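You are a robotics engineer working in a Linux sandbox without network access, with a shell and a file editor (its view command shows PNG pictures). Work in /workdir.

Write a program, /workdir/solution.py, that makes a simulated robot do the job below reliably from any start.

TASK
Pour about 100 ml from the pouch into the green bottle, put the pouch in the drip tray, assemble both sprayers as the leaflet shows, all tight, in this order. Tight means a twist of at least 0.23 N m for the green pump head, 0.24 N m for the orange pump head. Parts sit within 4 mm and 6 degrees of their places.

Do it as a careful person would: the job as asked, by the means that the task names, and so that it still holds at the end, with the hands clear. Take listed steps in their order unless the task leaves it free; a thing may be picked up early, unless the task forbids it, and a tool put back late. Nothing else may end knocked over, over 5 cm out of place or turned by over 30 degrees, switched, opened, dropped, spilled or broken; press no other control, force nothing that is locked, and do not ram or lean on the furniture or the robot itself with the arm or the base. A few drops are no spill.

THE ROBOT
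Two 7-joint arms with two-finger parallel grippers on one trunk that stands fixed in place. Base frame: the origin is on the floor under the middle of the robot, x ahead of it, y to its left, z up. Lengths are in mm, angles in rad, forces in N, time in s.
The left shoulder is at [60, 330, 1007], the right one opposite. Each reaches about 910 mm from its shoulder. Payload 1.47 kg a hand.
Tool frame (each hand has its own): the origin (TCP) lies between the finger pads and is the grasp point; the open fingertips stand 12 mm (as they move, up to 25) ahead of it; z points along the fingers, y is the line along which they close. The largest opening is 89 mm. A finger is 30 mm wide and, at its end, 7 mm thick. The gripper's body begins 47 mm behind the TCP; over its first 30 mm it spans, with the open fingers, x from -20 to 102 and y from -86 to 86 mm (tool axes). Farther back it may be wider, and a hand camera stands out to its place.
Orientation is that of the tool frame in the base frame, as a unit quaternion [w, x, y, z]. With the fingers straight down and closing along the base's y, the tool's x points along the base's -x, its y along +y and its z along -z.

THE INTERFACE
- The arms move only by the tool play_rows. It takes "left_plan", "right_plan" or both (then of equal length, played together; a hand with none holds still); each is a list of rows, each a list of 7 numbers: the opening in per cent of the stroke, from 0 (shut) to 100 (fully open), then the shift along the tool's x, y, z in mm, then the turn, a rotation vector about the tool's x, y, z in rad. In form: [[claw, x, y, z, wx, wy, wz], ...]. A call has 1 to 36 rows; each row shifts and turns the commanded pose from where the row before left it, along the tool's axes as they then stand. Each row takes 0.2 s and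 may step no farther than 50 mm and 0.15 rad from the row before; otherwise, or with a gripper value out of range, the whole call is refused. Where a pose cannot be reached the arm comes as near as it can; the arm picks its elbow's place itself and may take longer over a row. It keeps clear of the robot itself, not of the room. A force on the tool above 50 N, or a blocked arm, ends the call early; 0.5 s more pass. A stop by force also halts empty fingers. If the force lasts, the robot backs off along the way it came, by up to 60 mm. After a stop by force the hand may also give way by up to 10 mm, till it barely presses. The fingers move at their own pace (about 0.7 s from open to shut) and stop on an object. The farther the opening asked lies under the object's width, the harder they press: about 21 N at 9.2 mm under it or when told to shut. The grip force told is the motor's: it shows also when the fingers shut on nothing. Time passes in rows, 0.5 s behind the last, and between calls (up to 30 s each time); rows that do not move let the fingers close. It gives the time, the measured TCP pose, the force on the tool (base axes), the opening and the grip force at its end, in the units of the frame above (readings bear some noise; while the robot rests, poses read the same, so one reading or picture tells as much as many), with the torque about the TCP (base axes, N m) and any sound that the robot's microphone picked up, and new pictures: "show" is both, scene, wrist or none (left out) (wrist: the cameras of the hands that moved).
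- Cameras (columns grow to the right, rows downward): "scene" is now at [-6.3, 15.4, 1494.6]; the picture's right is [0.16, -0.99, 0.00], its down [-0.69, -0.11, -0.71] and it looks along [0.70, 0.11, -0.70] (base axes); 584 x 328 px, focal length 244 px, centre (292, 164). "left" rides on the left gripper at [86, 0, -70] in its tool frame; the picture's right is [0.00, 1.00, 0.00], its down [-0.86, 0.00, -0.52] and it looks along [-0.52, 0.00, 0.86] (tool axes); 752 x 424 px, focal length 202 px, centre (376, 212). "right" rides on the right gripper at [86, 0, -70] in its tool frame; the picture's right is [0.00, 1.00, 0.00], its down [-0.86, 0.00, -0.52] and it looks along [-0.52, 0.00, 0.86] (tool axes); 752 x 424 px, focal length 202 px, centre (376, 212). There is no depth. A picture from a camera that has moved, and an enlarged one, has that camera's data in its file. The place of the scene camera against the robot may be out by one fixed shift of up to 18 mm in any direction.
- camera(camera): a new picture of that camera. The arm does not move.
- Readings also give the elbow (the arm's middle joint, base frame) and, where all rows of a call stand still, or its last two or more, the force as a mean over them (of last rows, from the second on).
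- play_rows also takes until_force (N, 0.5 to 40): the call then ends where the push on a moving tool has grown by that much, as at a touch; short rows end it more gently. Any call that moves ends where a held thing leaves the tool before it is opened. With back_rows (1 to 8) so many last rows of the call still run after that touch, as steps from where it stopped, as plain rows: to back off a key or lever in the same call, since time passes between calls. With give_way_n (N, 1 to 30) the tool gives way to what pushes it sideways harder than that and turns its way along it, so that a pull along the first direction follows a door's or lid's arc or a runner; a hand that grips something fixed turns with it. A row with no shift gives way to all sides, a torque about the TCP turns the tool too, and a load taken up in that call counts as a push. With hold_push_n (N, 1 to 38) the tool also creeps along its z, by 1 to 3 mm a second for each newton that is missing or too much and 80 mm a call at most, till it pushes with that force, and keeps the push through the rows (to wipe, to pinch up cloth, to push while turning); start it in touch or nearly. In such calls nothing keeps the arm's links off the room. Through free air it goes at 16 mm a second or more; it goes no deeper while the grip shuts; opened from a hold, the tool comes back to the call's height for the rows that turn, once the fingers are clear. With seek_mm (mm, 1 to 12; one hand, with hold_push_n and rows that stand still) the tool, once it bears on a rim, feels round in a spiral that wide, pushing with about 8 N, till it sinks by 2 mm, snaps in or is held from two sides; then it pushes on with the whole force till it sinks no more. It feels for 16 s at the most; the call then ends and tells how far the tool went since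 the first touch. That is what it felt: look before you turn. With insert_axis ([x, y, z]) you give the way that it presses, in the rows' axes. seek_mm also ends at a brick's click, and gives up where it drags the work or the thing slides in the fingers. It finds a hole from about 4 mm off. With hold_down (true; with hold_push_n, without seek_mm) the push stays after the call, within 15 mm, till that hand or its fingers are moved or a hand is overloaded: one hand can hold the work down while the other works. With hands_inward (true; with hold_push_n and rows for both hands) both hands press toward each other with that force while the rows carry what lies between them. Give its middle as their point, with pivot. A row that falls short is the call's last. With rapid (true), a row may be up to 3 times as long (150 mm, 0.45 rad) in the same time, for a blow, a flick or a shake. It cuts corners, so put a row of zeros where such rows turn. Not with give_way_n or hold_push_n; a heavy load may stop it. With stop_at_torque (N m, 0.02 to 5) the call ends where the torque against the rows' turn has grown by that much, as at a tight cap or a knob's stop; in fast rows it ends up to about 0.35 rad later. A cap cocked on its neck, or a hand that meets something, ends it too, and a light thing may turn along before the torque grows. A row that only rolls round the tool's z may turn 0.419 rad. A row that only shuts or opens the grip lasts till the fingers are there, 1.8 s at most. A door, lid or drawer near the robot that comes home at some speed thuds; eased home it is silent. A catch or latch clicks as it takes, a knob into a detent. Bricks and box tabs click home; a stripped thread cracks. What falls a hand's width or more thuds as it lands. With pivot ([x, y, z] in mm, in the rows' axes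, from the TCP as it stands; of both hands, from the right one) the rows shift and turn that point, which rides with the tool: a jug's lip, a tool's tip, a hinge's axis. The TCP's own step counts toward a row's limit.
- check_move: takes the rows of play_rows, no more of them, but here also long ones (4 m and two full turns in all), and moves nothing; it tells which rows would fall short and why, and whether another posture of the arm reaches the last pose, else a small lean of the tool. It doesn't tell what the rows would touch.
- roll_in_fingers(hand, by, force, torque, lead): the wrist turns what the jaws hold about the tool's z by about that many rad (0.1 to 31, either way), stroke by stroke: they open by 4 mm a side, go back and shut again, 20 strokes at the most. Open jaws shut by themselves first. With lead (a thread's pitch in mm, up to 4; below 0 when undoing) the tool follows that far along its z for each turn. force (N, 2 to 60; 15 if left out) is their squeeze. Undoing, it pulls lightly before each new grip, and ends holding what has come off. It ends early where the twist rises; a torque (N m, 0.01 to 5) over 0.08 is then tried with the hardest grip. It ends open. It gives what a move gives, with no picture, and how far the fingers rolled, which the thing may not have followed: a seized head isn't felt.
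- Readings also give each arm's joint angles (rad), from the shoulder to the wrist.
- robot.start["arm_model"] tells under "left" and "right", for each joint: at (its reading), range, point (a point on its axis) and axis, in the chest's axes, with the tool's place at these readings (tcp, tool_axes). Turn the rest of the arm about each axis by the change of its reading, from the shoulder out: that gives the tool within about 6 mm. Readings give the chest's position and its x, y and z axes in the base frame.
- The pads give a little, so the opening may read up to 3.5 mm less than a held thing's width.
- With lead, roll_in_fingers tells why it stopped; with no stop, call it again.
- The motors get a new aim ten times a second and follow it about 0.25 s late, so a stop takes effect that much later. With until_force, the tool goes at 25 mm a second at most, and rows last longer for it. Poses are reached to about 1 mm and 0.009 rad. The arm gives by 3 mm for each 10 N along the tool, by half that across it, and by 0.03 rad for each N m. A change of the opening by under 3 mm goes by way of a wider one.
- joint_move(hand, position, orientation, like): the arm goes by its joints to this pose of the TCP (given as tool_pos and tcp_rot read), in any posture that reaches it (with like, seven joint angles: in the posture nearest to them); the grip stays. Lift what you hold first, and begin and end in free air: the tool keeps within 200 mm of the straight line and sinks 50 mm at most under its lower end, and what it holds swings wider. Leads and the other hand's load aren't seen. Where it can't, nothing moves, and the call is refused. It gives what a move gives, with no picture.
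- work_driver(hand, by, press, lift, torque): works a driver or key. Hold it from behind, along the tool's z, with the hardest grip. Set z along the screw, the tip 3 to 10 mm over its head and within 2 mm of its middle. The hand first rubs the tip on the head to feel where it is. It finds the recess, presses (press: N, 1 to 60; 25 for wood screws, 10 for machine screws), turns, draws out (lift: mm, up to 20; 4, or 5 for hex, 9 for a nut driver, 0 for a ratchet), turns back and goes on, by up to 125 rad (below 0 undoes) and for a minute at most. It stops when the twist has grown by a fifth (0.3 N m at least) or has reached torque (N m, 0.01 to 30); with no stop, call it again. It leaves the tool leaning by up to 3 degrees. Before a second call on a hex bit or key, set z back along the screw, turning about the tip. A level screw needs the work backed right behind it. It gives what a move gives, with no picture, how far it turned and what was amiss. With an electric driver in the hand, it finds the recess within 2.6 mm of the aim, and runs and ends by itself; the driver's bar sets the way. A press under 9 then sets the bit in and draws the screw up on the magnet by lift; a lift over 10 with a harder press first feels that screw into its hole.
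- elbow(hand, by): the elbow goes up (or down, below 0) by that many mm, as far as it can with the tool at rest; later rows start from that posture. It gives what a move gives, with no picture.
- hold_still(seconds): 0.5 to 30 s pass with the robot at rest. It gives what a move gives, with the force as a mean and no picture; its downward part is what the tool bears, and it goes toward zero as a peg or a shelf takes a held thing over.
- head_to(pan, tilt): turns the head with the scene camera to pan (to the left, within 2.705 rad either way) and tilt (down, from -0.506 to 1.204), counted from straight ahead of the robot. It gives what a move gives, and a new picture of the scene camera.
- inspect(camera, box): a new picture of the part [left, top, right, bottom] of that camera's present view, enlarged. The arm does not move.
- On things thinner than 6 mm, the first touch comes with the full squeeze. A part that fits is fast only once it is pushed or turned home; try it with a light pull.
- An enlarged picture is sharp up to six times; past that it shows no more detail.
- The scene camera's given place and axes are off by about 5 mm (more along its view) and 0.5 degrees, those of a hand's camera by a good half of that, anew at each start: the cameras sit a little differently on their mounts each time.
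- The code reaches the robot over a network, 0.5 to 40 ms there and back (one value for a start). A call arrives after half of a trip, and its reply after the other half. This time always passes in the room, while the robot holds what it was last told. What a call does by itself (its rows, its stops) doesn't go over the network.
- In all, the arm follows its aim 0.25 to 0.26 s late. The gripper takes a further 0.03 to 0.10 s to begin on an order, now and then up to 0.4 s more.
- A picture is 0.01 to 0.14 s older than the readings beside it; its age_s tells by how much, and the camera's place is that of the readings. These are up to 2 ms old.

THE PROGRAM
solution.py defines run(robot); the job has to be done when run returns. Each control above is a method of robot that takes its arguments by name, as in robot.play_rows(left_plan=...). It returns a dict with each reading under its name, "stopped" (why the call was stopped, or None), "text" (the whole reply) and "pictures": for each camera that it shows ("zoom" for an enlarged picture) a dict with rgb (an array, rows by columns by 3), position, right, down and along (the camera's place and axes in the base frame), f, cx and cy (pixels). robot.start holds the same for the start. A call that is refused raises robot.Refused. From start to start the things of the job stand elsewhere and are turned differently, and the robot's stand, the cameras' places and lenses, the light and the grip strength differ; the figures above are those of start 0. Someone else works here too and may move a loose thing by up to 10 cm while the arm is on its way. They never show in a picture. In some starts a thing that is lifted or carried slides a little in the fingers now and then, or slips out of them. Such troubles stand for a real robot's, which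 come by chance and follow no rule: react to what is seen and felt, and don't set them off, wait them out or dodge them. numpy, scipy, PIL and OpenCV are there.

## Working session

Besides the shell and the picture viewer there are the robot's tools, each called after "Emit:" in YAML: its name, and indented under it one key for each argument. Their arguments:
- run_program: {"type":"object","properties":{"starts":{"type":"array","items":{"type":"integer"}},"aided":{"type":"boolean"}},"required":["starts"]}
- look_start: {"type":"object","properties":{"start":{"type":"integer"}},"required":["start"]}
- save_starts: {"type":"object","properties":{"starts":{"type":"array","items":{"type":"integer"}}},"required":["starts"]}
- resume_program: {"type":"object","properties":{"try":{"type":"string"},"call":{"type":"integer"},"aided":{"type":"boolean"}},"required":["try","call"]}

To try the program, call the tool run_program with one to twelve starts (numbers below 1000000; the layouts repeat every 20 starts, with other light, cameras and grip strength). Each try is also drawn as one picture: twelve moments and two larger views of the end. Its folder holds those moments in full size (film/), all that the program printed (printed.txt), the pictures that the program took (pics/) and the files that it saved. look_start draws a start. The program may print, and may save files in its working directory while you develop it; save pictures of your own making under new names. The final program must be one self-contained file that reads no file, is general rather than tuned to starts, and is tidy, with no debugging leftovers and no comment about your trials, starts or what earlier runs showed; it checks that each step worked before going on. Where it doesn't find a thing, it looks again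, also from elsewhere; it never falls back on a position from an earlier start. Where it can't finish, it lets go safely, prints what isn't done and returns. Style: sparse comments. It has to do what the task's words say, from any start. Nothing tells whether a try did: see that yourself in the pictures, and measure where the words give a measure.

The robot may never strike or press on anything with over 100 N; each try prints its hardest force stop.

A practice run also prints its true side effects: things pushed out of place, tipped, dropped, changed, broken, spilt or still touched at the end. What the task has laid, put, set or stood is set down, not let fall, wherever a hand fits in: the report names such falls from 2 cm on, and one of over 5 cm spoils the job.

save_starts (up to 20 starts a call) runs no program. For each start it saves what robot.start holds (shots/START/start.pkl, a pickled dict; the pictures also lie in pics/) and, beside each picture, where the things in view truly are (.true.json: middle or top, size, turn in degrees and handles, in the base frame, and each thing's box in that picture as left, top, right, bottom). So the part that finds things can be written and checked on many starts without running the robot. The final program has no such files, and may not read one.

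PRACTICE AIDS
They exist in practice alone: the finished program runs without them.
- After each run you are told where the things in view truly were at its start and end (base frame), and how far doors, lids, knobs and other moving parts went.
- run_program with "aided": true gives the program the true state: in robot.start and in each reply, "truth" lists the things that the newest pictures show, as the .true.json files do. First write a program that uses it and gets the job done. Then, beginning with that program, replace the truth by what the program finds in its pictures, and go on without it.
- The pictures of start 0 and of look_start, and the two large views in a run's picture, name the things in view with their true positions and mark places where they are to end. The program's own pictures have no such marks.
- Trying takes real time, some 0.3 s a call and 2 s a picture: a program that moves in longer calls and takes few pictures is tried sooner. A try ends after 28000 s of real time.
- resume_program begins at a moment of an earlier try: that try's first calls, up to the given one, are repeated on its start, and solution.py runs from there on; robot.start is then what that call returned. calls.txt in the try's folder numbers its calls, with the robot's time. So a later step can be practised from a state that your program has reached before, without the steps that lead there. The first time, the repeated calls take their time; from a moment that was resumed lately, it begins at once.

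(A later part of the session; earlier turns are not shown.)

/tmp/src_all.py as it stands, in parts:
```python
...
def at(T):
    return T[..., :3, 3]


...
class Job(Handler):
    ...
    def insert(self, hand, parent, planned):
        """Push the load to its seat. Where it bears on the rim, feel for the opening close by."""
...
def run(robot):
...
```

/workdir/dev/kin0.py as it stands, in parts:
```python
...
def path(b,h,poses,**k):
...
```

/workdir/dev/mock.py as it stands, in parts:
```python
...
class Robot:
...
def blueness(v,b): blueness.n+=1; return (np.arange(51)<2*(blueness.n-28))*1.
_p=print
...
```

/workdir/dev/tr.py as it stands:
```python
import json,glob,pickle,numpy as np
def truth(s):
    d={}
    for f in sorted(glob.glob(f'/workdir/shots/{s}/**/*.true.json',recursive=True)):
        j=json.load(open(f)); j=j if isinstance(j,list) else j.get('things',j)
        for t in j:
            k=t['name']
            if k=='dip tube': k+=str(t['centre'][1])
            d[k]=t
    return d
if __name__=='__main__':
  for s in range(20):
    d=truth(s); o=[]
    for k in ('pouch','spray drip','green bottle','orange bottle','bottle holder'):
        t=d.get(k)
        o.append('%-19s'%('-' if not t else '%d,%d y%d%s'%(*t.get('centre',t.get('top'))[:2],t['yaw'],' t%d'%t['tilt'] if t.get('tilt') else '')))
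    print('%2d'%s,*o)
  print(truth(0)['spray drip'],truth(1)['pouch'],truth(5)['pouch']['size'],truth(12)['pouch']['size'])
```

```bash
cd /workdir/dev; cat >> mock.py <<'E'
def upto(n,k=1):
    "run until the k-th setback; give the frames' locals"
    global print
    class Stop(BaseException): pass
    out={}; cnt=[0]
    def print(*a):
        if str(a[0]).startswith('Setback'):
            cnt[0]+=1; _p(a[0],[f'{f.name}:{f.lineno}' for f in traceback.extract_tb(sys.exc_info()[2])])
            if cnt[0]==k:
                for f,_ in traceback.walk_tb(sys.exc_info()[2]): out[f.f_code.co_name]=type('L',(),dict(f.f_locals))
                raise Stop
    r=Robot(n); r.moved=[]; blueness.n=0
    try: run(r)
    except Stop: pass
    print=_p
    return r.job,out
E
cat > /tmp/d.py <<'E'
import sys; sys.path.insert(0,'/workdir/dev')
from mock import *
from builtins import print
for n in map(int,sys.argv[1:]):
    j,F=upto(n)
    if 'take' in F:
        t=F['take']; print(t.now,t.later,at(t.thing.T),at(j.holder.T),[b.min() for b in t.use.bias.values()],at(t.use.ways[0]),t.use.ways[0,0,:3,2])
    else:
        t=F['hold_on']; print(t.costs,t.thing.T,[(h.T,h.q) for h in j.hands if h.load])
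E
export OMP_NUM_THREADS=1; (python3 /tmp/d.py 2 6 >/tmp/a.txt 2>&1 & python3 /tmp/d.py 17 > /tmp/b.txt 2>&1; wait); cat /tmp/a.txt /tmp/b.txt
```

```text
Setback: no hand can bring the orange hood to its place. ['attempt:1895', 'snap_on:1855', 'take:1516']
[inf inf inf inf inf inf inf inf inf inf inf inf inf inf inf inf inf inf inf inf inf inf inf inf inf inf inf inf inf inf inf inf inf inf inf inf inf inf inf inf inf inf inf inf inf inf inf inf] [1.2 1.5 inf inf 0.1 0.1 inf inf inf inf inf inf inf inf inf inf inf inf inf inf inf inf inf inf 0.4 0.5 inf inf 0.1 0.2 inf inf inf inf inf inf inf inf inf inf inf inf inf inf inf inf inf inf] [ 768. -242.  749.] [575. -60. 749.] [np.float64(0.0), np.float64(0.0)] [[583.3  11.6 974.7]
 [583.3  11.6 924.7]] [ 0. -0.  1.]
Setback: no hand can bring the green trigger to its place. ['attempt:1895', 'snap_on:1855', 'take:1516']
[inf inf inf inf inf inf inf inf inf inf inf inf inf inf inf inf inf inf inf inf inf inf inf inf inf inf inf inf inf inf inf inf inf inf inf inf inf inf inf inf inf inf inf inf inf inf inf inf inf
 inf] [inf inf inf inf inf inf inf inf inf inf inf inf inf inf inf inf inf inf inf inf inf inf inf inf inf 1.2 inf inf inf inf inf inf inf inf inf inf inf inf inf inf inf inf inf inf inf inf inf inf inf
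 inf] [791. -39. 749.] [605.  20. 749.] [np.float64(inf), np.float64(0.1265326047832192)] [[497.3  80.8 913.2]
 [561.8  89.3 913.2]] [-1.  -0.1  0. ]
Setback: the right arm has no room or reach. ['attempt:1895', 'snap_on:1859', 'hold_on:1426', 'seize:1414', 'begin:946']
[np.float64(inf), np.float64(inf), np.float64(inf)] [[ -1.    0.1  -0.  624.4]
 [ -0.1  -1.   -0.  -32.4]
 [ -0.   -0.    1.  891.7]
 [  0.    0.    0.    1. ]] [(array([[  1. ,   0.1,   0.1, 515.8],
       [  0.1,  -0.5,  -0.9, -29.3],
       [  0. ,   0.9,  -0.5, 945.2],
       [  0. ,   0. ,   0. ,   1. ]]), array([ 0.7,  0.5, -1.2,  2.2, -1.2,  0.4,  0.5]))]
```

```bash
cd /workdir; ls; ls dev dev/src; wc -l dev/src/*.py; cat dev/mk.sh; cat dev/src/10_geom.py dev/src/20_models.py
```

```text
__pycache__
data
dev
last.sh
lg.sh
pics
runs
shots
solution.py
start0
tmp
truth_all.py
dev:
base0.py
e1.py
e2.py
e3.py
e4.py
e5.py
e6.py
e7.py
e8.py
hook.py
kin0.py
load.py
log.txt
meas.py
mk.sh
mk_old.sh
mock.py
mocks.sh
mont.py
ortho.py
src
src_old
t1.py
t2.py
t_cal.py
t_cal2.py
t_cloud.py
t_col.py
t_col2.py
t_cov.py
t_fit.py
t_mask.py
t_ov.py
t_ov2.py
t_sur.py
tr.py
x

dev/src:
10_geom.py
20_models.py
30_views.py
35_fit.py
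40_kin.py
50_hand.py
60_cell.py
70_grips.py
80_job.py
  179 dev/src/10_geom.py
  161 dev/src/20_models.py
  105 dev/src/30_views.py
  164 dev/src/35_fit.py
  170 dev/src/40_kin.py
  272 dev/src/50_hand.py
  227 dev/src/60_cell.py
  241 dev/src/70_grips.py
  404 dev/src/80_job.py
 1923 total
#!/bin/bash
# mk.sh [stop] [tries] [resume_dir k]
cd /workdir/dev; (cat src/*.py | sed "s/for self.setbacks in range(6)/for self.setbacks in range(${2:-6})/"; echo; echo "STOP=${1:-99}"; if [ -n "$3" ]; then echo "RESUME=('$3',$4)"; else echo "RESUME=None"; fi; cat hook.py) > ../solution.py; python3 -m py_compile ../solution.py
[ -n "$3" ] && grep "STEP $4 " /workdir/runs/$3/log.txt; true
"""Fill the green bottle from the pouch, stow the pouch and assemble both sprayers.

Poses are 4x4 matrices in the base frame; lengths are in mm.
"""
import collections
import contextlib
import itertools

import cv2
import numpy as np
from scipy import ndimage, optimize
from scipy.sparse import csgraph
from scipy.spatial.transform import Rotation

X, Y, Z = np.eye(3)
rad = np.radians
CHANCE = np.random.default_rng(0)


class Trouble(Exception):
    """A step did not work out."""


# ---------------------------------------------------------------- geometry

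def norm(v):
    return np.sqrt(np.sum(np.square(v), axis=-1))


def unit(v):
    return v / np.maximum(norm(v), 1e-9)[..., None]


def dot(a, b):
    return np.sum(a * b, axis=-1)


def wrap(angle):
    return (angle + np.pi) % (2 * np.pi) - np.pi


def heading(angle):
    return np.stack([np.cos(angle), np.sin(angle), np.zeros_like(angle)], -1)


def bearing(v):
    return np.arctan2(v[..., 1], v[..., 0])


def rot(v):
    v = np.array(v, float)
    return Rotation.from_rotvec(v.reshape(-1, 3)).as_matrix().reshape(v.shape + (3,))


def rotvec(R):
    return Rotation.from_matrix(np.array(R).reshape(-1, 3, 3)).as_rotvec().reshape(R.shape[:-1])


def pose(p=(0, 0, 0), R=np.eye(3)):
    p = np.asarray(p, float)
    T = np.zeros(np.broadcast_shapes(p.shape[:-1], R.shape[:-2]) + (4, 4))
    T[..., :3, :3], T[..., :3, 3], T[..., 3, 3] = R, p, 1
    return T


def turn(v):
    return pose(R=rot(v))


def upright(p, yaw):
    return pose(p, rot(np.multiply.outer(yaw, Z)))


def axes(z, x):
    """Rotation with the given z axis and its x axis as near to x as can be."""
    z = unit(z)
    x = unit(x - z * dot(x, z)[..., None])
    return np.stack(np.broadcast_arrays(x, np.cross(z, x), z), -1)


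def inv(T):
    return np.linalg.inv(T)


def at(T):
    return T[..., :3, 3]


def apply(T, points):
    points = np.asarray(points, float)
    origin = at(T) if points.ndim == 1 else at(T)[..., None, :]
    return points @ np.swapaxes(T[..., :3, :3], -1, -2) + origin


def shifted(T, v):
    return pose(at(T) + v, T[..., :3, :3])


def backed(T, distance):
    return shifted(T, -distance * T[..., :3, 2])


def about(point, v):
    """The turn by rotation vector v about a point."""
    return pose(point) @ turn(v) @ pose(-point)


def twist(A, B):
    """Rotation vector, in the base frame, that turns A into B."""
    return rotvec(B[..., :3, :3] @ np.swapaxes(A[..., :3, :3], -1, -2))


def lean(T):
    return np.arccos(np.clip(T[..., 2, 2], -1, 1))


def between(keys, step, angle):
    """Poses along straight legs through the key poses (axis -3), the first one included."""
    out = [keys[..., 0, :, :]]
    for k in range(1, keys.shape[-3]):
        A, B = keys[..., k - 1, :, :], keys[..., k, :, :]
        d, w = at(B) - at(A), twist(A, B)
        n = int(np.ceil(max(norm(d).max() / step, norm(w).max() / angle, 1)))
        out += [pose(at(A) + d * i / n, rot(w * i / n) @ A[..., :3, :3]) for i in range(1, n + 1)]
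    return np.stack(out, -3)


def legs(*keys):
    return np.stack(np.broadcast_arrays(*keys), -3)


class Solid:
    """A box whose upright edges are grown by a radius; with no width it is a cylinder."""

    def __init__(self, T, half, radius=0.0):
        self.T, self.half, self.radius = T, np.array(half, float), radius

    def moved(self, T, pad=0.0):
        return Solid(T @ self.T, self.half + pad * Z, self.radius + pad)

    def extent(self):
        return np.abs(self.T[:3, :3]) @ (self.half + self.radius * (X + Y))

    def distance(self, points):
        d = np.abs((points - at(self.T)) @ self.T[:3, :3]) - self.half
        side = norm(np.maximum(d[..., :2], 0)) + np.minimum(d[..., :2].max(-1), 0) - self.radius
        outside = np.hypot(np.maximum(side, 0), np.maximum(d[..., 2], 0))
        return outside + np.minimum(np.maximum(side, d[..., 2]), 0)


def block(low, high):
    low, high = np.array(low, float), np.array(high, float)
    return Solid(pose((low + high) / 2), np.abs(high - low) / 2)


def rod(a, b, radius):
    a, b = np.array(a, float), np.array(b, float)
    side = X if abs(unit(b - a)[0]) < 0.9 else Y
    return Solid(pose((a + b) / 2, axes(b - a, side)), [0, 0, norm(b - a) / 2], radius)


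ROOMY = 20.0


def clearance(centres, radii, solids):
    """Least gap, up to ROOMY, between each set of balls (axis -2) and the solids."""
    points = centres.reshape(-1, 3)
    r = np.broadcast_to(radii, centres.shape[:-1]).ravel()
    gap = np.full(len(points), ROOMY)
    x, y, z = np.ascontiguousarray(points.T)
    bottom = z - r - ROOMY
    for solid in solids:
        middle, extent = at(solid.T), solid.extent()
        near = np.flatnonzero(bottom < middle[2] + extent[2])
        near = near[np.abs(y[near] - middle[1]) < r[near] + extent[1] + ROOMY]
        near = near[np.abs(x[near] - middle[0]) < r[near] + extent[0] + ROOMY]
        if len(near):
            gap[near] = np.minimum(gap[near], solid.distance(points[near]) - r[near])
    return gap.reshape(centres.shape[:-1]).min(-1)


# ---------------------------------------------------------------- the things

TABLE, MAT = 740.0, 749.0


def beads(a, b, radius):
    """Rows of x, y, z, radius for a string of balls from a to b."""
    count = int(np.ceil(norm(np.subtract(a, b)) / radius)) + 1
    return np.linspace([*a, radius], [*b, radius], count)


def post(radius, low, high):
    return rod(low * Z, high * Z, radius)


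def rings(*profile, x=0.0):
    """Points on circles round an upright axis, given as radius and height."""
    return np.vstack([radius * heading(rad(np.arange(0, 360, 15))) + [x, 0, z] for radius, z in profile])


def mirrored(*points):
    return np.vstack([points, np.multiply(points, [1, -1, 1])]).astype(float)


def prism(half_width, *profile):
    return mirrored(*[(x, half_width, z) for x, z in profile])


def attitudes(*ways):
    """Orientations from pairs of a rotation vector in degrees and a count of bearings."""
    return np.vstack([turn(np.outer(np.arange(count) * 2 * np.pi / count, Z)) @ turn(rad(tipped))
                      for tipped, count in ways])


class Shape:
    """Solids stand for a thing at rest, balls for it when carried, patches for how it looks.

    A patch is a colour ("own" is the thing's) and points that span it. The first patch
    shows about `span` mm wide, at one of the `heights` over the table. The thing rests in one
    of its `stances`, `perch` mm over the ground, and its outline may be `rough` by so many mm.
    """

    def __init__(self, solids, balls=(), patches=(), stances=None, span=None, heights=None,
                 is_round=False, perch=0, rough=0.4):
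        self.solids, self.patches = solids, patches
        self.balls = np.vstack([np.zeros((0, 4)), *balls])
        self.stances, self.span, self.heights = stances, span, heights
        self.perch, self.rough = perch, rough
        self.spins = attitudes((0 * X, 12 if is_round else 1))
        self.telling = [2] if is_round else [0, 2]


ANY_SIDE = attitudes((0 * X, 8), (90 * X, 6), (-90 * X, 6), (180 * X, 6))
SHAPES = {
    "holder": Shape(
        [block([-120, -42, 0], [120, 42, 38])],
        [beads([-103, y, 19], [103, y, 19], 19) for y in (-25, 25)],
        [("green", rings((35, 38.3), x=-75)), ("orange", rings((35, 38.3), x=75))],
        attitudes((0 * X, 24)), (60, 80), [45]),
    "pouch": Shape(
        [block([-52, -28, 0], [52, 28, 125]), block([-60, -20, 125], [60, 20, 190]),
         block([-63, -10, 190], [63, 10, 251])],
        [beads([x, 0, 26], [x * 1.2, 0, 170], 26) for x in (-28, 0, 28)]
        + [beads([-50, 0, z], [50, 0, z], 14) for z in (208, 237)],
        [("purple", mirrored((-54, 0, 0), (54, 0, 0), (-59, 0, 130), (59, 0, 130), (-62, 0, 251),
                             (15, 0, 251), (61, 0, 230), (0, 28, 0), (-32, 22, 0), (32, 22, 0),
                             (0, 28, 100), (-30, 22, 100), (30, 22, 100), (0, 20, 160)))],
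        attitudes((0 * X, 12)), (120, 400), [130], rough=2.0),
    "bottle": Shape(
        [post(26, 0, 122), post(17, 122, 150)],
        [beads([0, 0, 26], [0, 0, 104], 26), beads([0, 0, 133], [0, 0, 133], 17)]
        + [beads([x, -13, 8], [x, 13, 8], 8) for x in (-13, 13)],
        [("own", rings((26.2, 52), (26.2, 102)))],
        attitudes((0 * X, 1), (90 * X, 5)), (42, 85), [85, 40], is_round=True),
    "tube": Shape(
        [post(3.5, 0, 140), post(16.5, 139, 144), post(6.5, 144, 156)],
        [beads([0, 0, 4], [0, 0, 130], 4)],
        [("white", rings((16.5, 141), (16.5, 143), (6.5, 156)))],
        attitudes((0 * X, 1)), (26, 44), [175], is_round=True, perch=21),
    "head": Shape(
        [post(21, 0, 22), post(9, 22, 34), block([-22, -8, 32], [24, 8, 52]),
         block([24, -6, 36], [42, 6, 48])],
        [beads([x, -9, 9], [x, 9, 9], 9) for x in (-9, 9)] + [beads([-14, 0, 42], [34, 0, 42], 9)],
        [("own", rings((21, 0), (21, 20), (19.5, 22))),
         ("white", np.vstack([prism(8, (-22, 34), (-22, 52), (24, 34), (24, 52)),
                              prism(6, (34, 37), (34, 49)), prism(3, (42, 40), (42, 46)),
                              rings((8, 24))[::3]]))],
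        attitudes((0 * X, 8), (111 * X, 8), (-111 * X, 8), (-90 * Y, 8)), (30, 56), [22]),
    "hood": Shape(
        [block([-30.5, -11.5, 0], [30.5, 11.5, 25])],
        [beads([-20, 0, 12], [20, 0, 12], 11.5)],
        [("own", prism(11.5, (-30.2, 0), (-27.9, 9.7), (-20.8, 19.1), (-16.5, 21.1), (-10, 23.5),
                       (8, 24.5), (17.8, 23.4), (30.1, 22), (30.1, 6.2), (19.5, 0)))],
        ANY_SIDE, (38, 76), [20]),
    "trigger": Shape(
        [block([-31.5, -9.5, 0], [-10.7, 9.5, 10]), block([-10.7, -6.5, 0], [31.5, 6.5, 14])],
        [beads([-27, y, 5], [-15, y, 5], 5) for y in (-4.5, 4.5)] + [beads([-8, 0, 6], [26, 0, 10], 6)],
        [("own", np.vstack([prism(9.5, (-31.5, 0), (-31.5, 10), (-11, 0), (-11, 10)),
                            prism(6.5, (10.5, 0), (22.5, 4), (31.3, 11.5), (29.3, 13.6))]))],
        ANY_SIDE, (38, 76), [12]),
    "nozzle": Shape(
        [post(9, 0, 17)], [beads([0, 0, 8.5], [0, 0, 8.5], 8.5)],
        [("own", rings((8.9, 0), (8.9, 14), (5.75, 17)))],
        attitudes((0 * X, 1), (180 * X, 1), (90 * X, 8)), (12, 30), [14], is_round=True),
    "tray": Shape([block([-90, -47.5, 0], [90, 47.5, 12])]),
    "stand": Shape([block([-48, -32, 0], [48, 32, 159])]),
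    "mat": Shape([block([-170, -440, 0], [170, 440, 9])]),
}


class Thing:
    """Something on the table or in a hand. What is seated on it rides along."""

    def __init__(self, kind, colour=None):
        self.kind, self.colour, self.shape = kind, colour, SHAPES[kind]
        self.T = None
        self.parent, self.riders, self.views, self.pieces = None, [], [], [self]
        self.wet = kind == "pouch"
        self.patches = [(colour if hue == "own" else hue, points) for hue, points in self.shape.patches]
        self.outline = np.vstack([points for _, points in self.patches] or [rings((100, 8))])

    def __str__(self):
        return f"{self.colour} {self.kind}" if self.colour else self.kind

    def family(self):
        return [self] + [thing for rider in self.riders for thing in rider.family()]

    def move(self, T):
        for rider in self.riders:
            rider.move(T @ inv(self.T) @ rider.T)
        self.T = T

    def seat_on(self, parent):
        self.parent = parent
        parent.riders.append(self)

    def merge(self, part):
        """Take on a part of the same colour, which from now on is seen as one with it."""
        part.seat_on(self)
        self.pieces.append(part)
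        self.outline = np.vstack([self.patches[0][1], apply(inv(self.T) @ part.T, part.outline)])
        self.patches = [(self.colour, self.outline)]

    def resting(self, orientations, spot, ground):
        """Its poses on the ground, with the first patch over the spot."""
        poses = pose(spot) @ orientations @ pose(-self.patches[0][1].mean(0))
        lowest = apply(orientations, np.vstack([0 * Z, self.outline]))[..., 2].min(-1)
        poses[..., 2, 3] = ground + self.shape.perch - lowest
        return poses

    def middle(self):
        return apply(self.T, self.outline.mean(0))

    def solids(self):
        return [] if self.T is None else [solid.moved(self.T) for solid in self.shape.solids]


def solids_of(things):
    return [solid for thing in things for solid in thing.solids()]
```

```bash
cd /workdir; cat dev/src/40_kin.py dev/src/50_hand.py
```

```text
# ---------------------------------------------------------------- arm model

UPPER, FORE, WRIST = (52.5, 293.0), (77.5, 342.5), (76.0, 247.0)  # sideways offset, length
STRETCH = 640.0
UNBENT = 0.1  # below this angle of joint 6 the wrist is bent back
STROKE = 88.9
LENS = pose([86, 0, -70], axes(np.array([-0.517, 0, 0.856]), Y))


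def tip(width):
    """How far the fingertips stand ahead of the TCP at this opening."""
    return np.sqrt(55.0 ** 2 - (width / 2 - 9) ** 2) - 30


def knuckle(width):
    return 47 + 0.38 * width, -41 - 0.08 * width - 0.0024 * width ** 2


def hand_balls(width):
    """Rows of x, y, z, radius that cover the hand, in the tool frame."""
    t, y = tip(width), width / 2
    ky, kz = knuckle(width)
    half = [(x, y + 3.5, t - z, 3.5) for x in (-11.5, 0, 11.5) for z in (3.5, 11)]
    half += [(x, y + 7, t - z, 8) for x in (-8, 8) for z in (18, 31)]
    half += [(0, y + 9, t - 45, 14), (0, (y + 9 + ky) / 2, (t - 45 + kz) / 2, 12),
             (0, ky, kz, 12), (0, ky - 15, kz - 14, 12), (0, 11, -67, 25), (0, 32, -67, 25),
             (0, 24, -95, 33), (0, 14, -128, 41), (0, 46, -160, 16), (-44, 6, -97, 15),
             (-44, 6, -113, 15)]
    middle = [(0, 0, -165, 45), (0, 0, -205, 50), (0, 0, -268, 62),
              (90, 0, -82, 23), (65, 0, -103, 14), (48, 0, -115, 14)]
    return np.vstack([half, np.array(half) * [1, -1, 1, 1], middle])


def hand_solids(width):
    t, y = tip(width), width / 2
    ky, kz = knuckle(width)
    return [block([-15, y, t - 52], [15, y + 15, t]), block([-15, -y, t - 52], [15, -y - 15, t]),
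            block([-9, -ky - 7, kz - 25], [9, ky + 7, kz + 14]),
            block([-22, -51, -80], [22, 51, -47]), block([-37, -51, -175], [37, 51, -80]),
            block([72, -14, -99], [107, 14, -65]), rod([85, 0, -88], [30, 0, -128], 9),
            block([-57, -16, -123], [0, 16, -87]), rod([0, 0, -175], [0, 0, -315], 48)]


def spin(a, b, angle):
    c, s = np.cos(angle)[..., None], np.sin(angle)[..., None]
    return c * a + s * b, c * b - s * a


def swing(a, b, axis):
    return np.arctan2(dot(np.cross(a, b), axis), dot(a, b))


class Linkage:
    """Kinematics of one arm. Every method takes batches."""

    def __init__(self, model, chest):
        self.shoulder = np.array(model["point"][0]) + chest
        flip = np.sign(model["axis"][0][2])
        self.signs = np.array([flip, 1, flip, 1, flip, 1, flip])
        self.low, self.high = np.array(model["range"]).T

    def forward(self, q):
        """Tool pose, and a point on and the direction of each joint's axis."""
        x, y, z, shoulder = (np.broadcast_to(v, q.shape[:-1] + (3,))
                             for v in (X, Y, Z, self.shoulder))
        directions = [z]
        x, y = spin(x, y, q[..., 0])
        z, x = spin(z, x, q[..., 1])
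        directions += [y, z]
        x, y = spin(x, y, q[..., 2])
        elbow = shoulder + UPPER[0] * x + UPPER[1] * z
        z, x = spin(z, x, q[..., 3])
        directions += [y, z]
        wrist = elbow - FORE[0] * x + FORE[1] * z
        x, y = spin(x, y, q[..., 4])
        z, x = spin(z, x, q[..., 5])
        directions += [y, z]
        tcp = wrist - WRIST[0] * x + WRIST[1] * z
        x, y = spin(-x, -y, q[..., 6])
        points = np.stack([shoulder, shoulder, shoulder, elbow, wrist, wrist, tcp], -2)
        return pose(tcp, np.stack([x, y, z], -1)), points, np.stack(directions, -2)

    def tool(self, q):
        return self.forward(q)[0]

    def balls(self, q):
        T, points, directions = self.forward(q)
        elbow, wrist = points[..., 3, :], points[..., 4, :]
        hinge, fore, side = (directions[..., i, :] for i in (3, 4, 5))
        balls = [(wrist - a * fore - b * side, r) for a, b, r in (
            (0, 0, 58), (0, 48, 56), (58, 68, 56), (115, 50, 58), (80, 0, 52), (165, 0, 58),
            (230, 0, 60), (300, 0, 66))]
        balls += [((wrist + at(backed(T, WRIST[1] + 15))) / 2, 60), (elbow, 75),
                  (elbow - 70 * hinge, 70), ((elbow + self.shoulder) / 2, 80)]
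        return np.stack([c for c, _ in balls], -2), np.array([r for _, r in balls], float)

    def solids(self, q):
        _, points, directions = self.forward(q)
        elbow, wrist = points[3:5]
        hinge, fore, side = directions[3:6]
        return [rod(wrist + 35 * side, wrist - 95 * side, 50), rod(wrist, wrist - 370 * fore, 55),
                rod(wrist - 65 * side, wrist - 65 * side - 150 * fore, 48),
                rod(elbow + 55 * hinge, elbow - 120 * hinge, 70), rod(self.shoulder, elbow, 80)]

    def slack(self, T):
        """How much farther the arm could stretch at this tool pose."""
        d = at(backed(T, WRIST[1])) - self.shoulder
        along = dot(d, T[..., :3, 2])
        across = np.sqrt(np.maximum(dot(d, d) - along ** 2, 0))
        return STRETCH - np.hypot(along, across - WRIST[0])

    def postures(self, T, count=3):
        """The most comfortable distinct joint vectors for each pose, and their costs."""
        T = T[:, None]
        q7 = np.tile(np.linspace(-2.9, 2.9, 49), 2)
        branch = np.repeat([1, -1], 49)
        x6, y6 = spin(-T[..., :3, 0], -T[..., :3, 1], -q7)
        d = at(backed(T, WRIST[1])) + WRIST[0] * x6 - self.shoulder
        span, d = norm(d), unit(d)
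        upper, fore = np.hypot(*UPPER), np.hypot(*FORE)
        bend = np.arccos(np.clip((span ** 2 - upper ** 2 - fore ** 2) / (2 * upper * fore), -1, 1))
        q4 = bend + np.arctan2(*UPPER) + np.arctan2(*FORE)
        dip = np.arctan2(upper * np.sin(bend), fore + upper * np.cos(bend)) + np.arctan2(*FORE)
        left = unit(np.cross(Z, d))
        up = np.cross(d, left)
        a, b = dot(up, y6), dot(left, y6)
        ratio = dot(d, y6) / np.tan(dip) / np.maximum(np.hypot(a, b), 1e-9)
        swivel = wrap(np.arctan2(b, a) + branch * np.arccos(np.clip(ratio, -1, 1)))
        up, y4 = spin(up, left, swivel)
        z5 = spin(d, up, -dip)[0]
        z3 = spin(d, up, q4 - dip)[0]
        y2 = unit(np.cross(Z, z3))
        y2 = y2 * np.sign(dot(y2, y4 + left))[..., None]
        q = np.stack([swing(Y, y2, Z), swing(Z, z3, y2), swing(y2, y4, z3), q4, swing(y4, y6, z5),
                      swing(z5, T[..., :3, 2], y6), np.broadcast_to(q7, q4.shape)], -1)
        margin = np.minimum(q - self.low, self.high - q).min(-1)
        cost = (swivel ** 2 + q ** 2 @ [0, 0, 0.2, 0, 0.08, 0, 0.08]
                + (q[..., 5] < UNBENT + 0.05) * (2.5 - q[..., 5] * (1 + 0.3 * q[..., 4] ** 2))
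                + 5 * np.maximum(q4 - 2.4, 0)
                + 3 * np.maximum(0.4 - margin, 0) + np.maximum(span - STRETCH + 25, 0) / 25)
        cost[(np.abs(ratio) > 1) | (span > STRETCH) | (span < 230) | (margin < 0.1)
             | (np.abs(swivel) > 1.6) | (q[..., 5] > 2.3)] = np.inf
        rows, picks, costs = np.arange(len(q)), [], []
        for _ in range(count):
            best = cost.argmin(1)
            picks.append(q[rows, best])
            costs.append(cost[rows, best])
            cost[np.abs(q - picks[-1][:, None])[..., 4:].max(-1) < 0.45] = np.inf
        return np.stack(picks, 1), np.stack(costs, 1)

    def track(self, q, path):
        """Joint paths that follow the tool paths as the controller does, and which are sound."""
        out, sound = [q], np.ones(len(q), bool)
        for k in range(1, path.shape[1]):
            errors = []
            for _ in range(3):
                T, points, directions = self.forward(q)
                e = np.hstack([(at(path[:, k]) - at(T)) / 300,
                               np.cross(T[:, :3, :3], path[:, k, :3, :3], axis=1).sum(2) / 2])
                J = np.concatenate([np.cross(directions, at(T)[:, None] - points) / 300,
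                                    directions], -1)
                gram = np.swapaxes(J, 1, 2) @ J + 1e-4 * np.eye(6)
                q = q + np.clip((J @ np.linalg.solve(gram, e[..., None]))[..., 0], -0.5, 0.5)
                errors.append(norm(e))
            sound &= (errors[-1] < 0.004) & (np.abs(q - out[-1]).max(1) < 9 * errors[0] + 0.02)
            sound &= np.minimum(q - self.low, self.high - q).min(1) > 0.08
            out.append(q)
        return np.stack(out, 1), sound


# ---------------------------------------------------------------- moving an arm

TABLE_TOP = block([455, -900, TABLE - 60], [1250, 900, TABLE])
FURNITURE = [block([965, -900, TABLE], [1250, 900, 1020]),  # the leaflet stands somewhere here
             block([-200, -200, 0], [110, 200, 1000]), post(60, 1000, 1400), post(110, 1400, 1600),
             block([500, -900, 1520], [1250, 900, 2000])]


class Space:
    """What a hand has to keep clear of. It may come close to the ground and to `near` things."""

    def __init__(self, hand, near=(), skip=(), alone=False):
        cell = hand.cell
        skip = [*skip, *(hand.load.family() if hand.load else [])]
        things = [thing for thing in cell.things if thing not in skip]
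        near = [cell.mat, *near]
        self.close = [TABLE_TOP] + solids_of(thing for thing in things if thing in near)
        self.wide = FURNITURE + solids_of(thing for thing in things if thing not in near)
        self.wide += cell.unseen + ([] if alone else hand.other.solids())

    def gap(self, centres, radii):
        touch = clearance(centres, radii, self.close)
        return np.minimum(clearance(centres, radii, self.wide), np.where(touch < -0.3, touch, ROOMY))


class Hand:
    def __init__(self, cell, name, start):
        self.cell, self.name = cell, name
        self.side = 1 if name == "left" else -1
        self.link = Linkage(start["arm_model"][name], start["chest position"])
        self.other = self.load = self.hold = self.grip = self.origin = self.exit = None
        self.lens, self.mount, self.grey = start["pictures"][name], np.eye(4), None
        self.read(start)
        self.aim, self.opening = self.T, self.width
        self.rest = np.array([0.5 * self.side, -0.3, 0, 1.85, 0, 1.4, 0])

    def read(self, reply):
        def reading(key):
            return np.array(reply[f"{self.name}_{key}"], float)

        self.T = pose(reading("tool_pos"), Rotation.from_quat(np.roll(reading("tcp_rot"), -1)).as_matrix())
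        self.q = reading("joint angles") * self.link.signs
        self.width, self.torque = float(reading("width")), reading("torque")
        self.force = reading("mean force" if f"{self.name}_mean force" in reply else "force")
        if self.load:
            self.load.move(self.T @ self.hold)

    def solids(self):
        return [s.moved(self.T) for s in hand_solids(self.width)] + self.link.solids(self.q)

    def balls(self):
        """Balls that cover the hand and its load, in the tool frame."""
        if not self.load:
            return hand_balls(self.width)
        extra = self.load.shape.balls
        return np.vstack([hand_balls(self.width), np.c_[apply(self.hold, extra[:, :3]), extra[:, 3]]])

    def rows(self, path):
        steps = inv(path[:-1]) @ path[1:]
        claw = np.full(len(steps), np.clip(self.opening / STROKE * 100, 0, 100))
        return np.column_stack([claw, at(steps), rotvec(steps[:, :3, :3])]).tolist()

    def play(self, *keys, step=40.0, angle=0.13, **options):
        """Move along straight legs through the key poses."""
        path = [self.aim]
        for key in keys:
            path += list(between(legs(path[-1], key), step, angle)[1:])
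        for first in range(0, len(path) - 1, 36):
            part = np.array(path[first:first + 37])
            reply = self.cell.call("play_rows", **{f"{self.name}_plan": self.rows(part)}, **options)
            cut_short = reply["stopped"] or "out of reach" in reply["text"]
            self.aim = self.T if cut_short else part[-1]
            if cut_short:
                break
        return reply

    def go(self, *keys, **options):
        reply = self.play(*keys, **options)
        if reply["stopped"] or norm(at(self.T) - at(keys[-1])) > 8:
            raise Trouble(f"the {self.name} arm fell short: {reply['stopped'] or 'out of reach'}")

    def settle(self, T, within=0.7):
        """Go to a pose in free air and take up what the arm falls short by."""
        self.go(T)
        for _ in range(2):
            if norm(at(T) - at(self.T)) > within:
                self.play(shifted(self.aim, 0.6 * (at(T) - at(self.T))))

    def feel(self, shift, force, step=3.0):
        """Move slowly by this much at most, and tell whether the hand met something."""
        return bool(self.play(shifted(self.aim, shift), step=step, until_force=force)["stopped"])

    def jaws(self, opening):
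        self.opening = float(np.clip(opening, 0, STROKE))
        return self.play(self.aim)

    def jump(self, q):
        """Go to a posture by the joints, and tell whether the controller took the order."""
        T = self.link.tool(q)
        try:
            reply = self.cell.call(
                "joint_move", hand=self.name, position=at(T).tolist(), like=(q * self.link.signs).tolist(),
                orientation=np.roll(Rotation.from_matrix(T[:3, :3]).as_quat(), 1).tolist())
        except self.cell.robot.Refused:
            return False
        self.aim = self.T if reply["stopped"] else T
        if reply["stopped"]:
            raise Trouble(f"the {self.name} arm was stopped: {reply['stopped']}")
        return True

    def sweep(self, start, end):
        """Take the tool along a way that is straight in joint space.

        joint_move keeps to such a way only if it is short and the wrist isn't bent back.
        """
        path = self.link.tool(np.linspace(start, end, 13))
        way = at(path)
        if end[5] > UNBENT:
            bulge = norm(way - np.linspace(way[0], way[-1], 13)).max()
            if bulge > 150 or way[:, 2].min() < way[[0, -1], 2].min() - 35:
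                self.sweep(start, (start + end) / 2)
                self.sweep((start + end) / 2, end)
                return
            if self.jump(end):
                return
        rows = max(norm(np.diff(way, axis=0)).max() / 44, norm(twist(path[:-1], path[1:])).max() / 0.135)
        self.go(*self.link.tool(np.linspace(start, end, int(12 * rows) + 2)[1:]), step=49, angle=0.148)

    def rate(self, strokes, space, balls, bias=0.0, enough=6, least=2.0):
        """Cost of each stroke (a row of key poses), inf if it won't do, and its first posture.

        The likelier strokes are tried first, until enough of them are good.
        """
        centres, radii = balls[:, :3], balls[:, 3]
        slack = self.link.slack(strokes).min(1)
        bias = bias + np.where(slack > 0, np.maximum(30 - slack, 0) / 30, np.inf)
        order = np.argsort(bias)[:np.isfinite(bias).sum()]
        costs, firsts = np.full(len(strokes), np.inf), np.zeros((len(strokes), 7))
        for k in range(0, len(order), 48):
            if np.isfinite(costs).sum() >= enough:
                break
            some = order[k:k + 48]
            some = some[space.gap(apply(strokes[some], centres), radii).min(1) > least]
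            if len(some) == 0:
                continue
            Q, comfort = self.link.postures(strokes[some, 0])
            i, j = np.nonzero(np.isfinite(comfort))
            if len(i) == 0:
                continue
            path = between(strokes[some], 12, 0.1)
            gap = space.gap(apply(path, centres), radii).min(1)[i]
            joints, sound = self.link.track(Q[i, j], between(strokes[some[i]], 50, 0.2))
            gap = np.minimum(gap, space.gap(*self.link.balls(joints)).min(1))
            comfort[i, j] += np.where(sound & (gap > least), 2 * (1 - gap / ROOMY) ** 2, np.inf)
            comfort += 0.05 * np.abs(Q - self.q).max(-1)
            costs[some] = bias[some] + comfort.min(1)
            firsts[some] = Q[np.arange(len(some)), comfort.argmin(1)]
        return costs, firsts

    def begin(self, strokes, space, balls, bias=0.0, **options):
        """Travel to the start of the best of these strokes, and tell which it is."""
        costs, firsts = self.rate(strokes, space, balls, bias, **options)
        best = int(costs.argmin())
        if np.isinf(costs[best]):
            raise Trouble(f"the {self.name} arm has no room or reach")
        self.travel(firsts[best])
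        return best

    def stopovers(self, goal, scattered):
        """Postures through which a way from here to the goal may lead."""
        anchors = np.linspace(self.q, goal, 5)
        T = self.link.tool(anchors)
        inward = unit((self.link.shoulder - at(T)) * (X + Y))
        ends = [backed(T, 50), backed(T, 110)]
        ends += [shifted(T, up * Z + back * inward) for up, back in (
            (50, 0), (110, 30), (200, 80), (300, 160), (40, 130), (130, 230))]
        nod = rot(0.6 * np.cross(Z, T[:, :3, 2]))
        ends += [pose(at(T) + up * Z, nod @ T[:, :3, :3]) for up in (30, 130)]
        starts = np.tile(T, (len(ends), 1, 1))
        joints, sound = self.link.track(np.tile(anchors, (len(ends), 1)),
                                        between(legs(starts, np.vstack(ends)), 60, 1))
        homes = [np.append(self.rest[:n], q[n:]) for q in (self.q, goal) for n in (4, 6)]
        nodes = np.vstack([joints[sound, -1], homes, self.rest])
        seeds = CHANCE.choice(np.vstack([nodes, [self.q, goal] * 15]), scattered)
        extra = seeds + CHANCE.normal(size=seeds.shape) * [0.25, 0.2, 0.25, 0.2, 0.6, 0.5, 0.6]
        return np.vstack([nodes, np.clip(extra, self.link.low + 0.15, self.link.high - 0.15)])

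    def route(self, goal, margin, scattered):
        """Postures that lead to the goal by joint moves with this much room, or None."""
        space, balls = Space(self), self.balls()
        solids = space.close + space.wide

        def gaps(Q):
            return np.minimum(clearance(apply(self.link.tool(Q), balls[:, :3]), balls[:, 3], solids),
                              clearance(*self.link.balls(Q), solids) + 8)

        def free(a, b):
            Q = np.linspace(a, b, int(np.abs(b - a) @ [40, 40, 30, 35, 20, 20, 8]) + 3)
            gap = gaps(Q)
            ramp = np.arange(len(Q)) * 0.7 - 1.5
            if (gap < np.minimum(margin, np.minimum(gap[0] + ramp, gap[-1] + ramp[::-1]))).any():
                return False
            path = self.link.tool(np.linspace(a, b, len(Q) // 8 + 3))
            if self.load and self.load.wet:
                leans = lean(path @ self.hold)
                if leans.max() > max(leans[0], leans[-1]) + 0.2:
                    return False
            if b[5] > UNBENT:
                return True
            joints, sound = self.link.track(a[None], path[None])
            return sound[0] and np.abs(joints[0, -1] - b)[3:].max() < 0.2

        if free(self.q, goal):
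            return [goal]
        nodes = self.stopovers(goal, scattered)
        nodes = np.vstack([self.q, goal, nodes[gaps(nodes) > margin]])
        lengths = 0.7 + norm(nodes[:, None] - nodes)
        checked = set()
        while True:
            previous = csgraph.dijkstra(lengths, indices=1, return_predecessors=True)[1]
            if previous[0] < 0:
                return None
            way = [0]
            while way[-1] != 1:
                way.append(previous[way[-1]])
            for a, b in zip(way, way[1:]):
                if (a, b) not in checked and not free(nodes[a], nodes[b]):
                    lengths[b, a] = 0
                    break
                checked.add((a, b))
            else:
                return list(nodes[way[1:]])

    def travel(self, goal):
        if np.abs(goal - self.q).max() < 0.01:
            return
        way = self.route(goal, 18, 0) or self.route(goal, 10, 60) or self.route(goal, 6, 120)
        if way is None:
            raise Trouble(f"the {self.name} arm finds no way")
        for start, end in zip([self.q] + way, way):
            self.sweep(start, end)

    def park(self):
        self.travel(self.rest)

    def clasp(self, thing, grip):
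        """Move in on the thing from close by and shut the fingers, which centres it between them."""
        target, self.exit, self.grip = thing.T @ grip.T, thing.T @ grip.entry, grip
        self.settle(self.exit)
        if self.feel(at(target) - at(self.exit), 5, step=5):
            raise Trouble(f"the fingers met something on their way to the {thing}")
        self.hold = pose(apply(inv(self.T), at(target)) * (X + Z)) @ inv(grip.T)
        self.jaws(0)
        if abs(self.width - grip.width) > 2.5 + 3 * thing.shape.rough:
            raise Trouble(f"the fingers missed the {thing}")
        thing.move(self.T @ self.hold)

    def let_go(self):
        self.exit = self.aim @ inv(self.grip.T) @ self.grip.entry
        self.withdraw()

    def withdraw(self):
        """Leave close quarters by the way that the hand came in."""
        if self.grip and not self.load:
            if self.opening < self.grip.opening:
                self.jaws(self.grip.opening)
            self.grip = self.hold = None
        way_out, self.exit = self.exit, None
        if way_out is not None:
            self.go(way_out, step=15)
```

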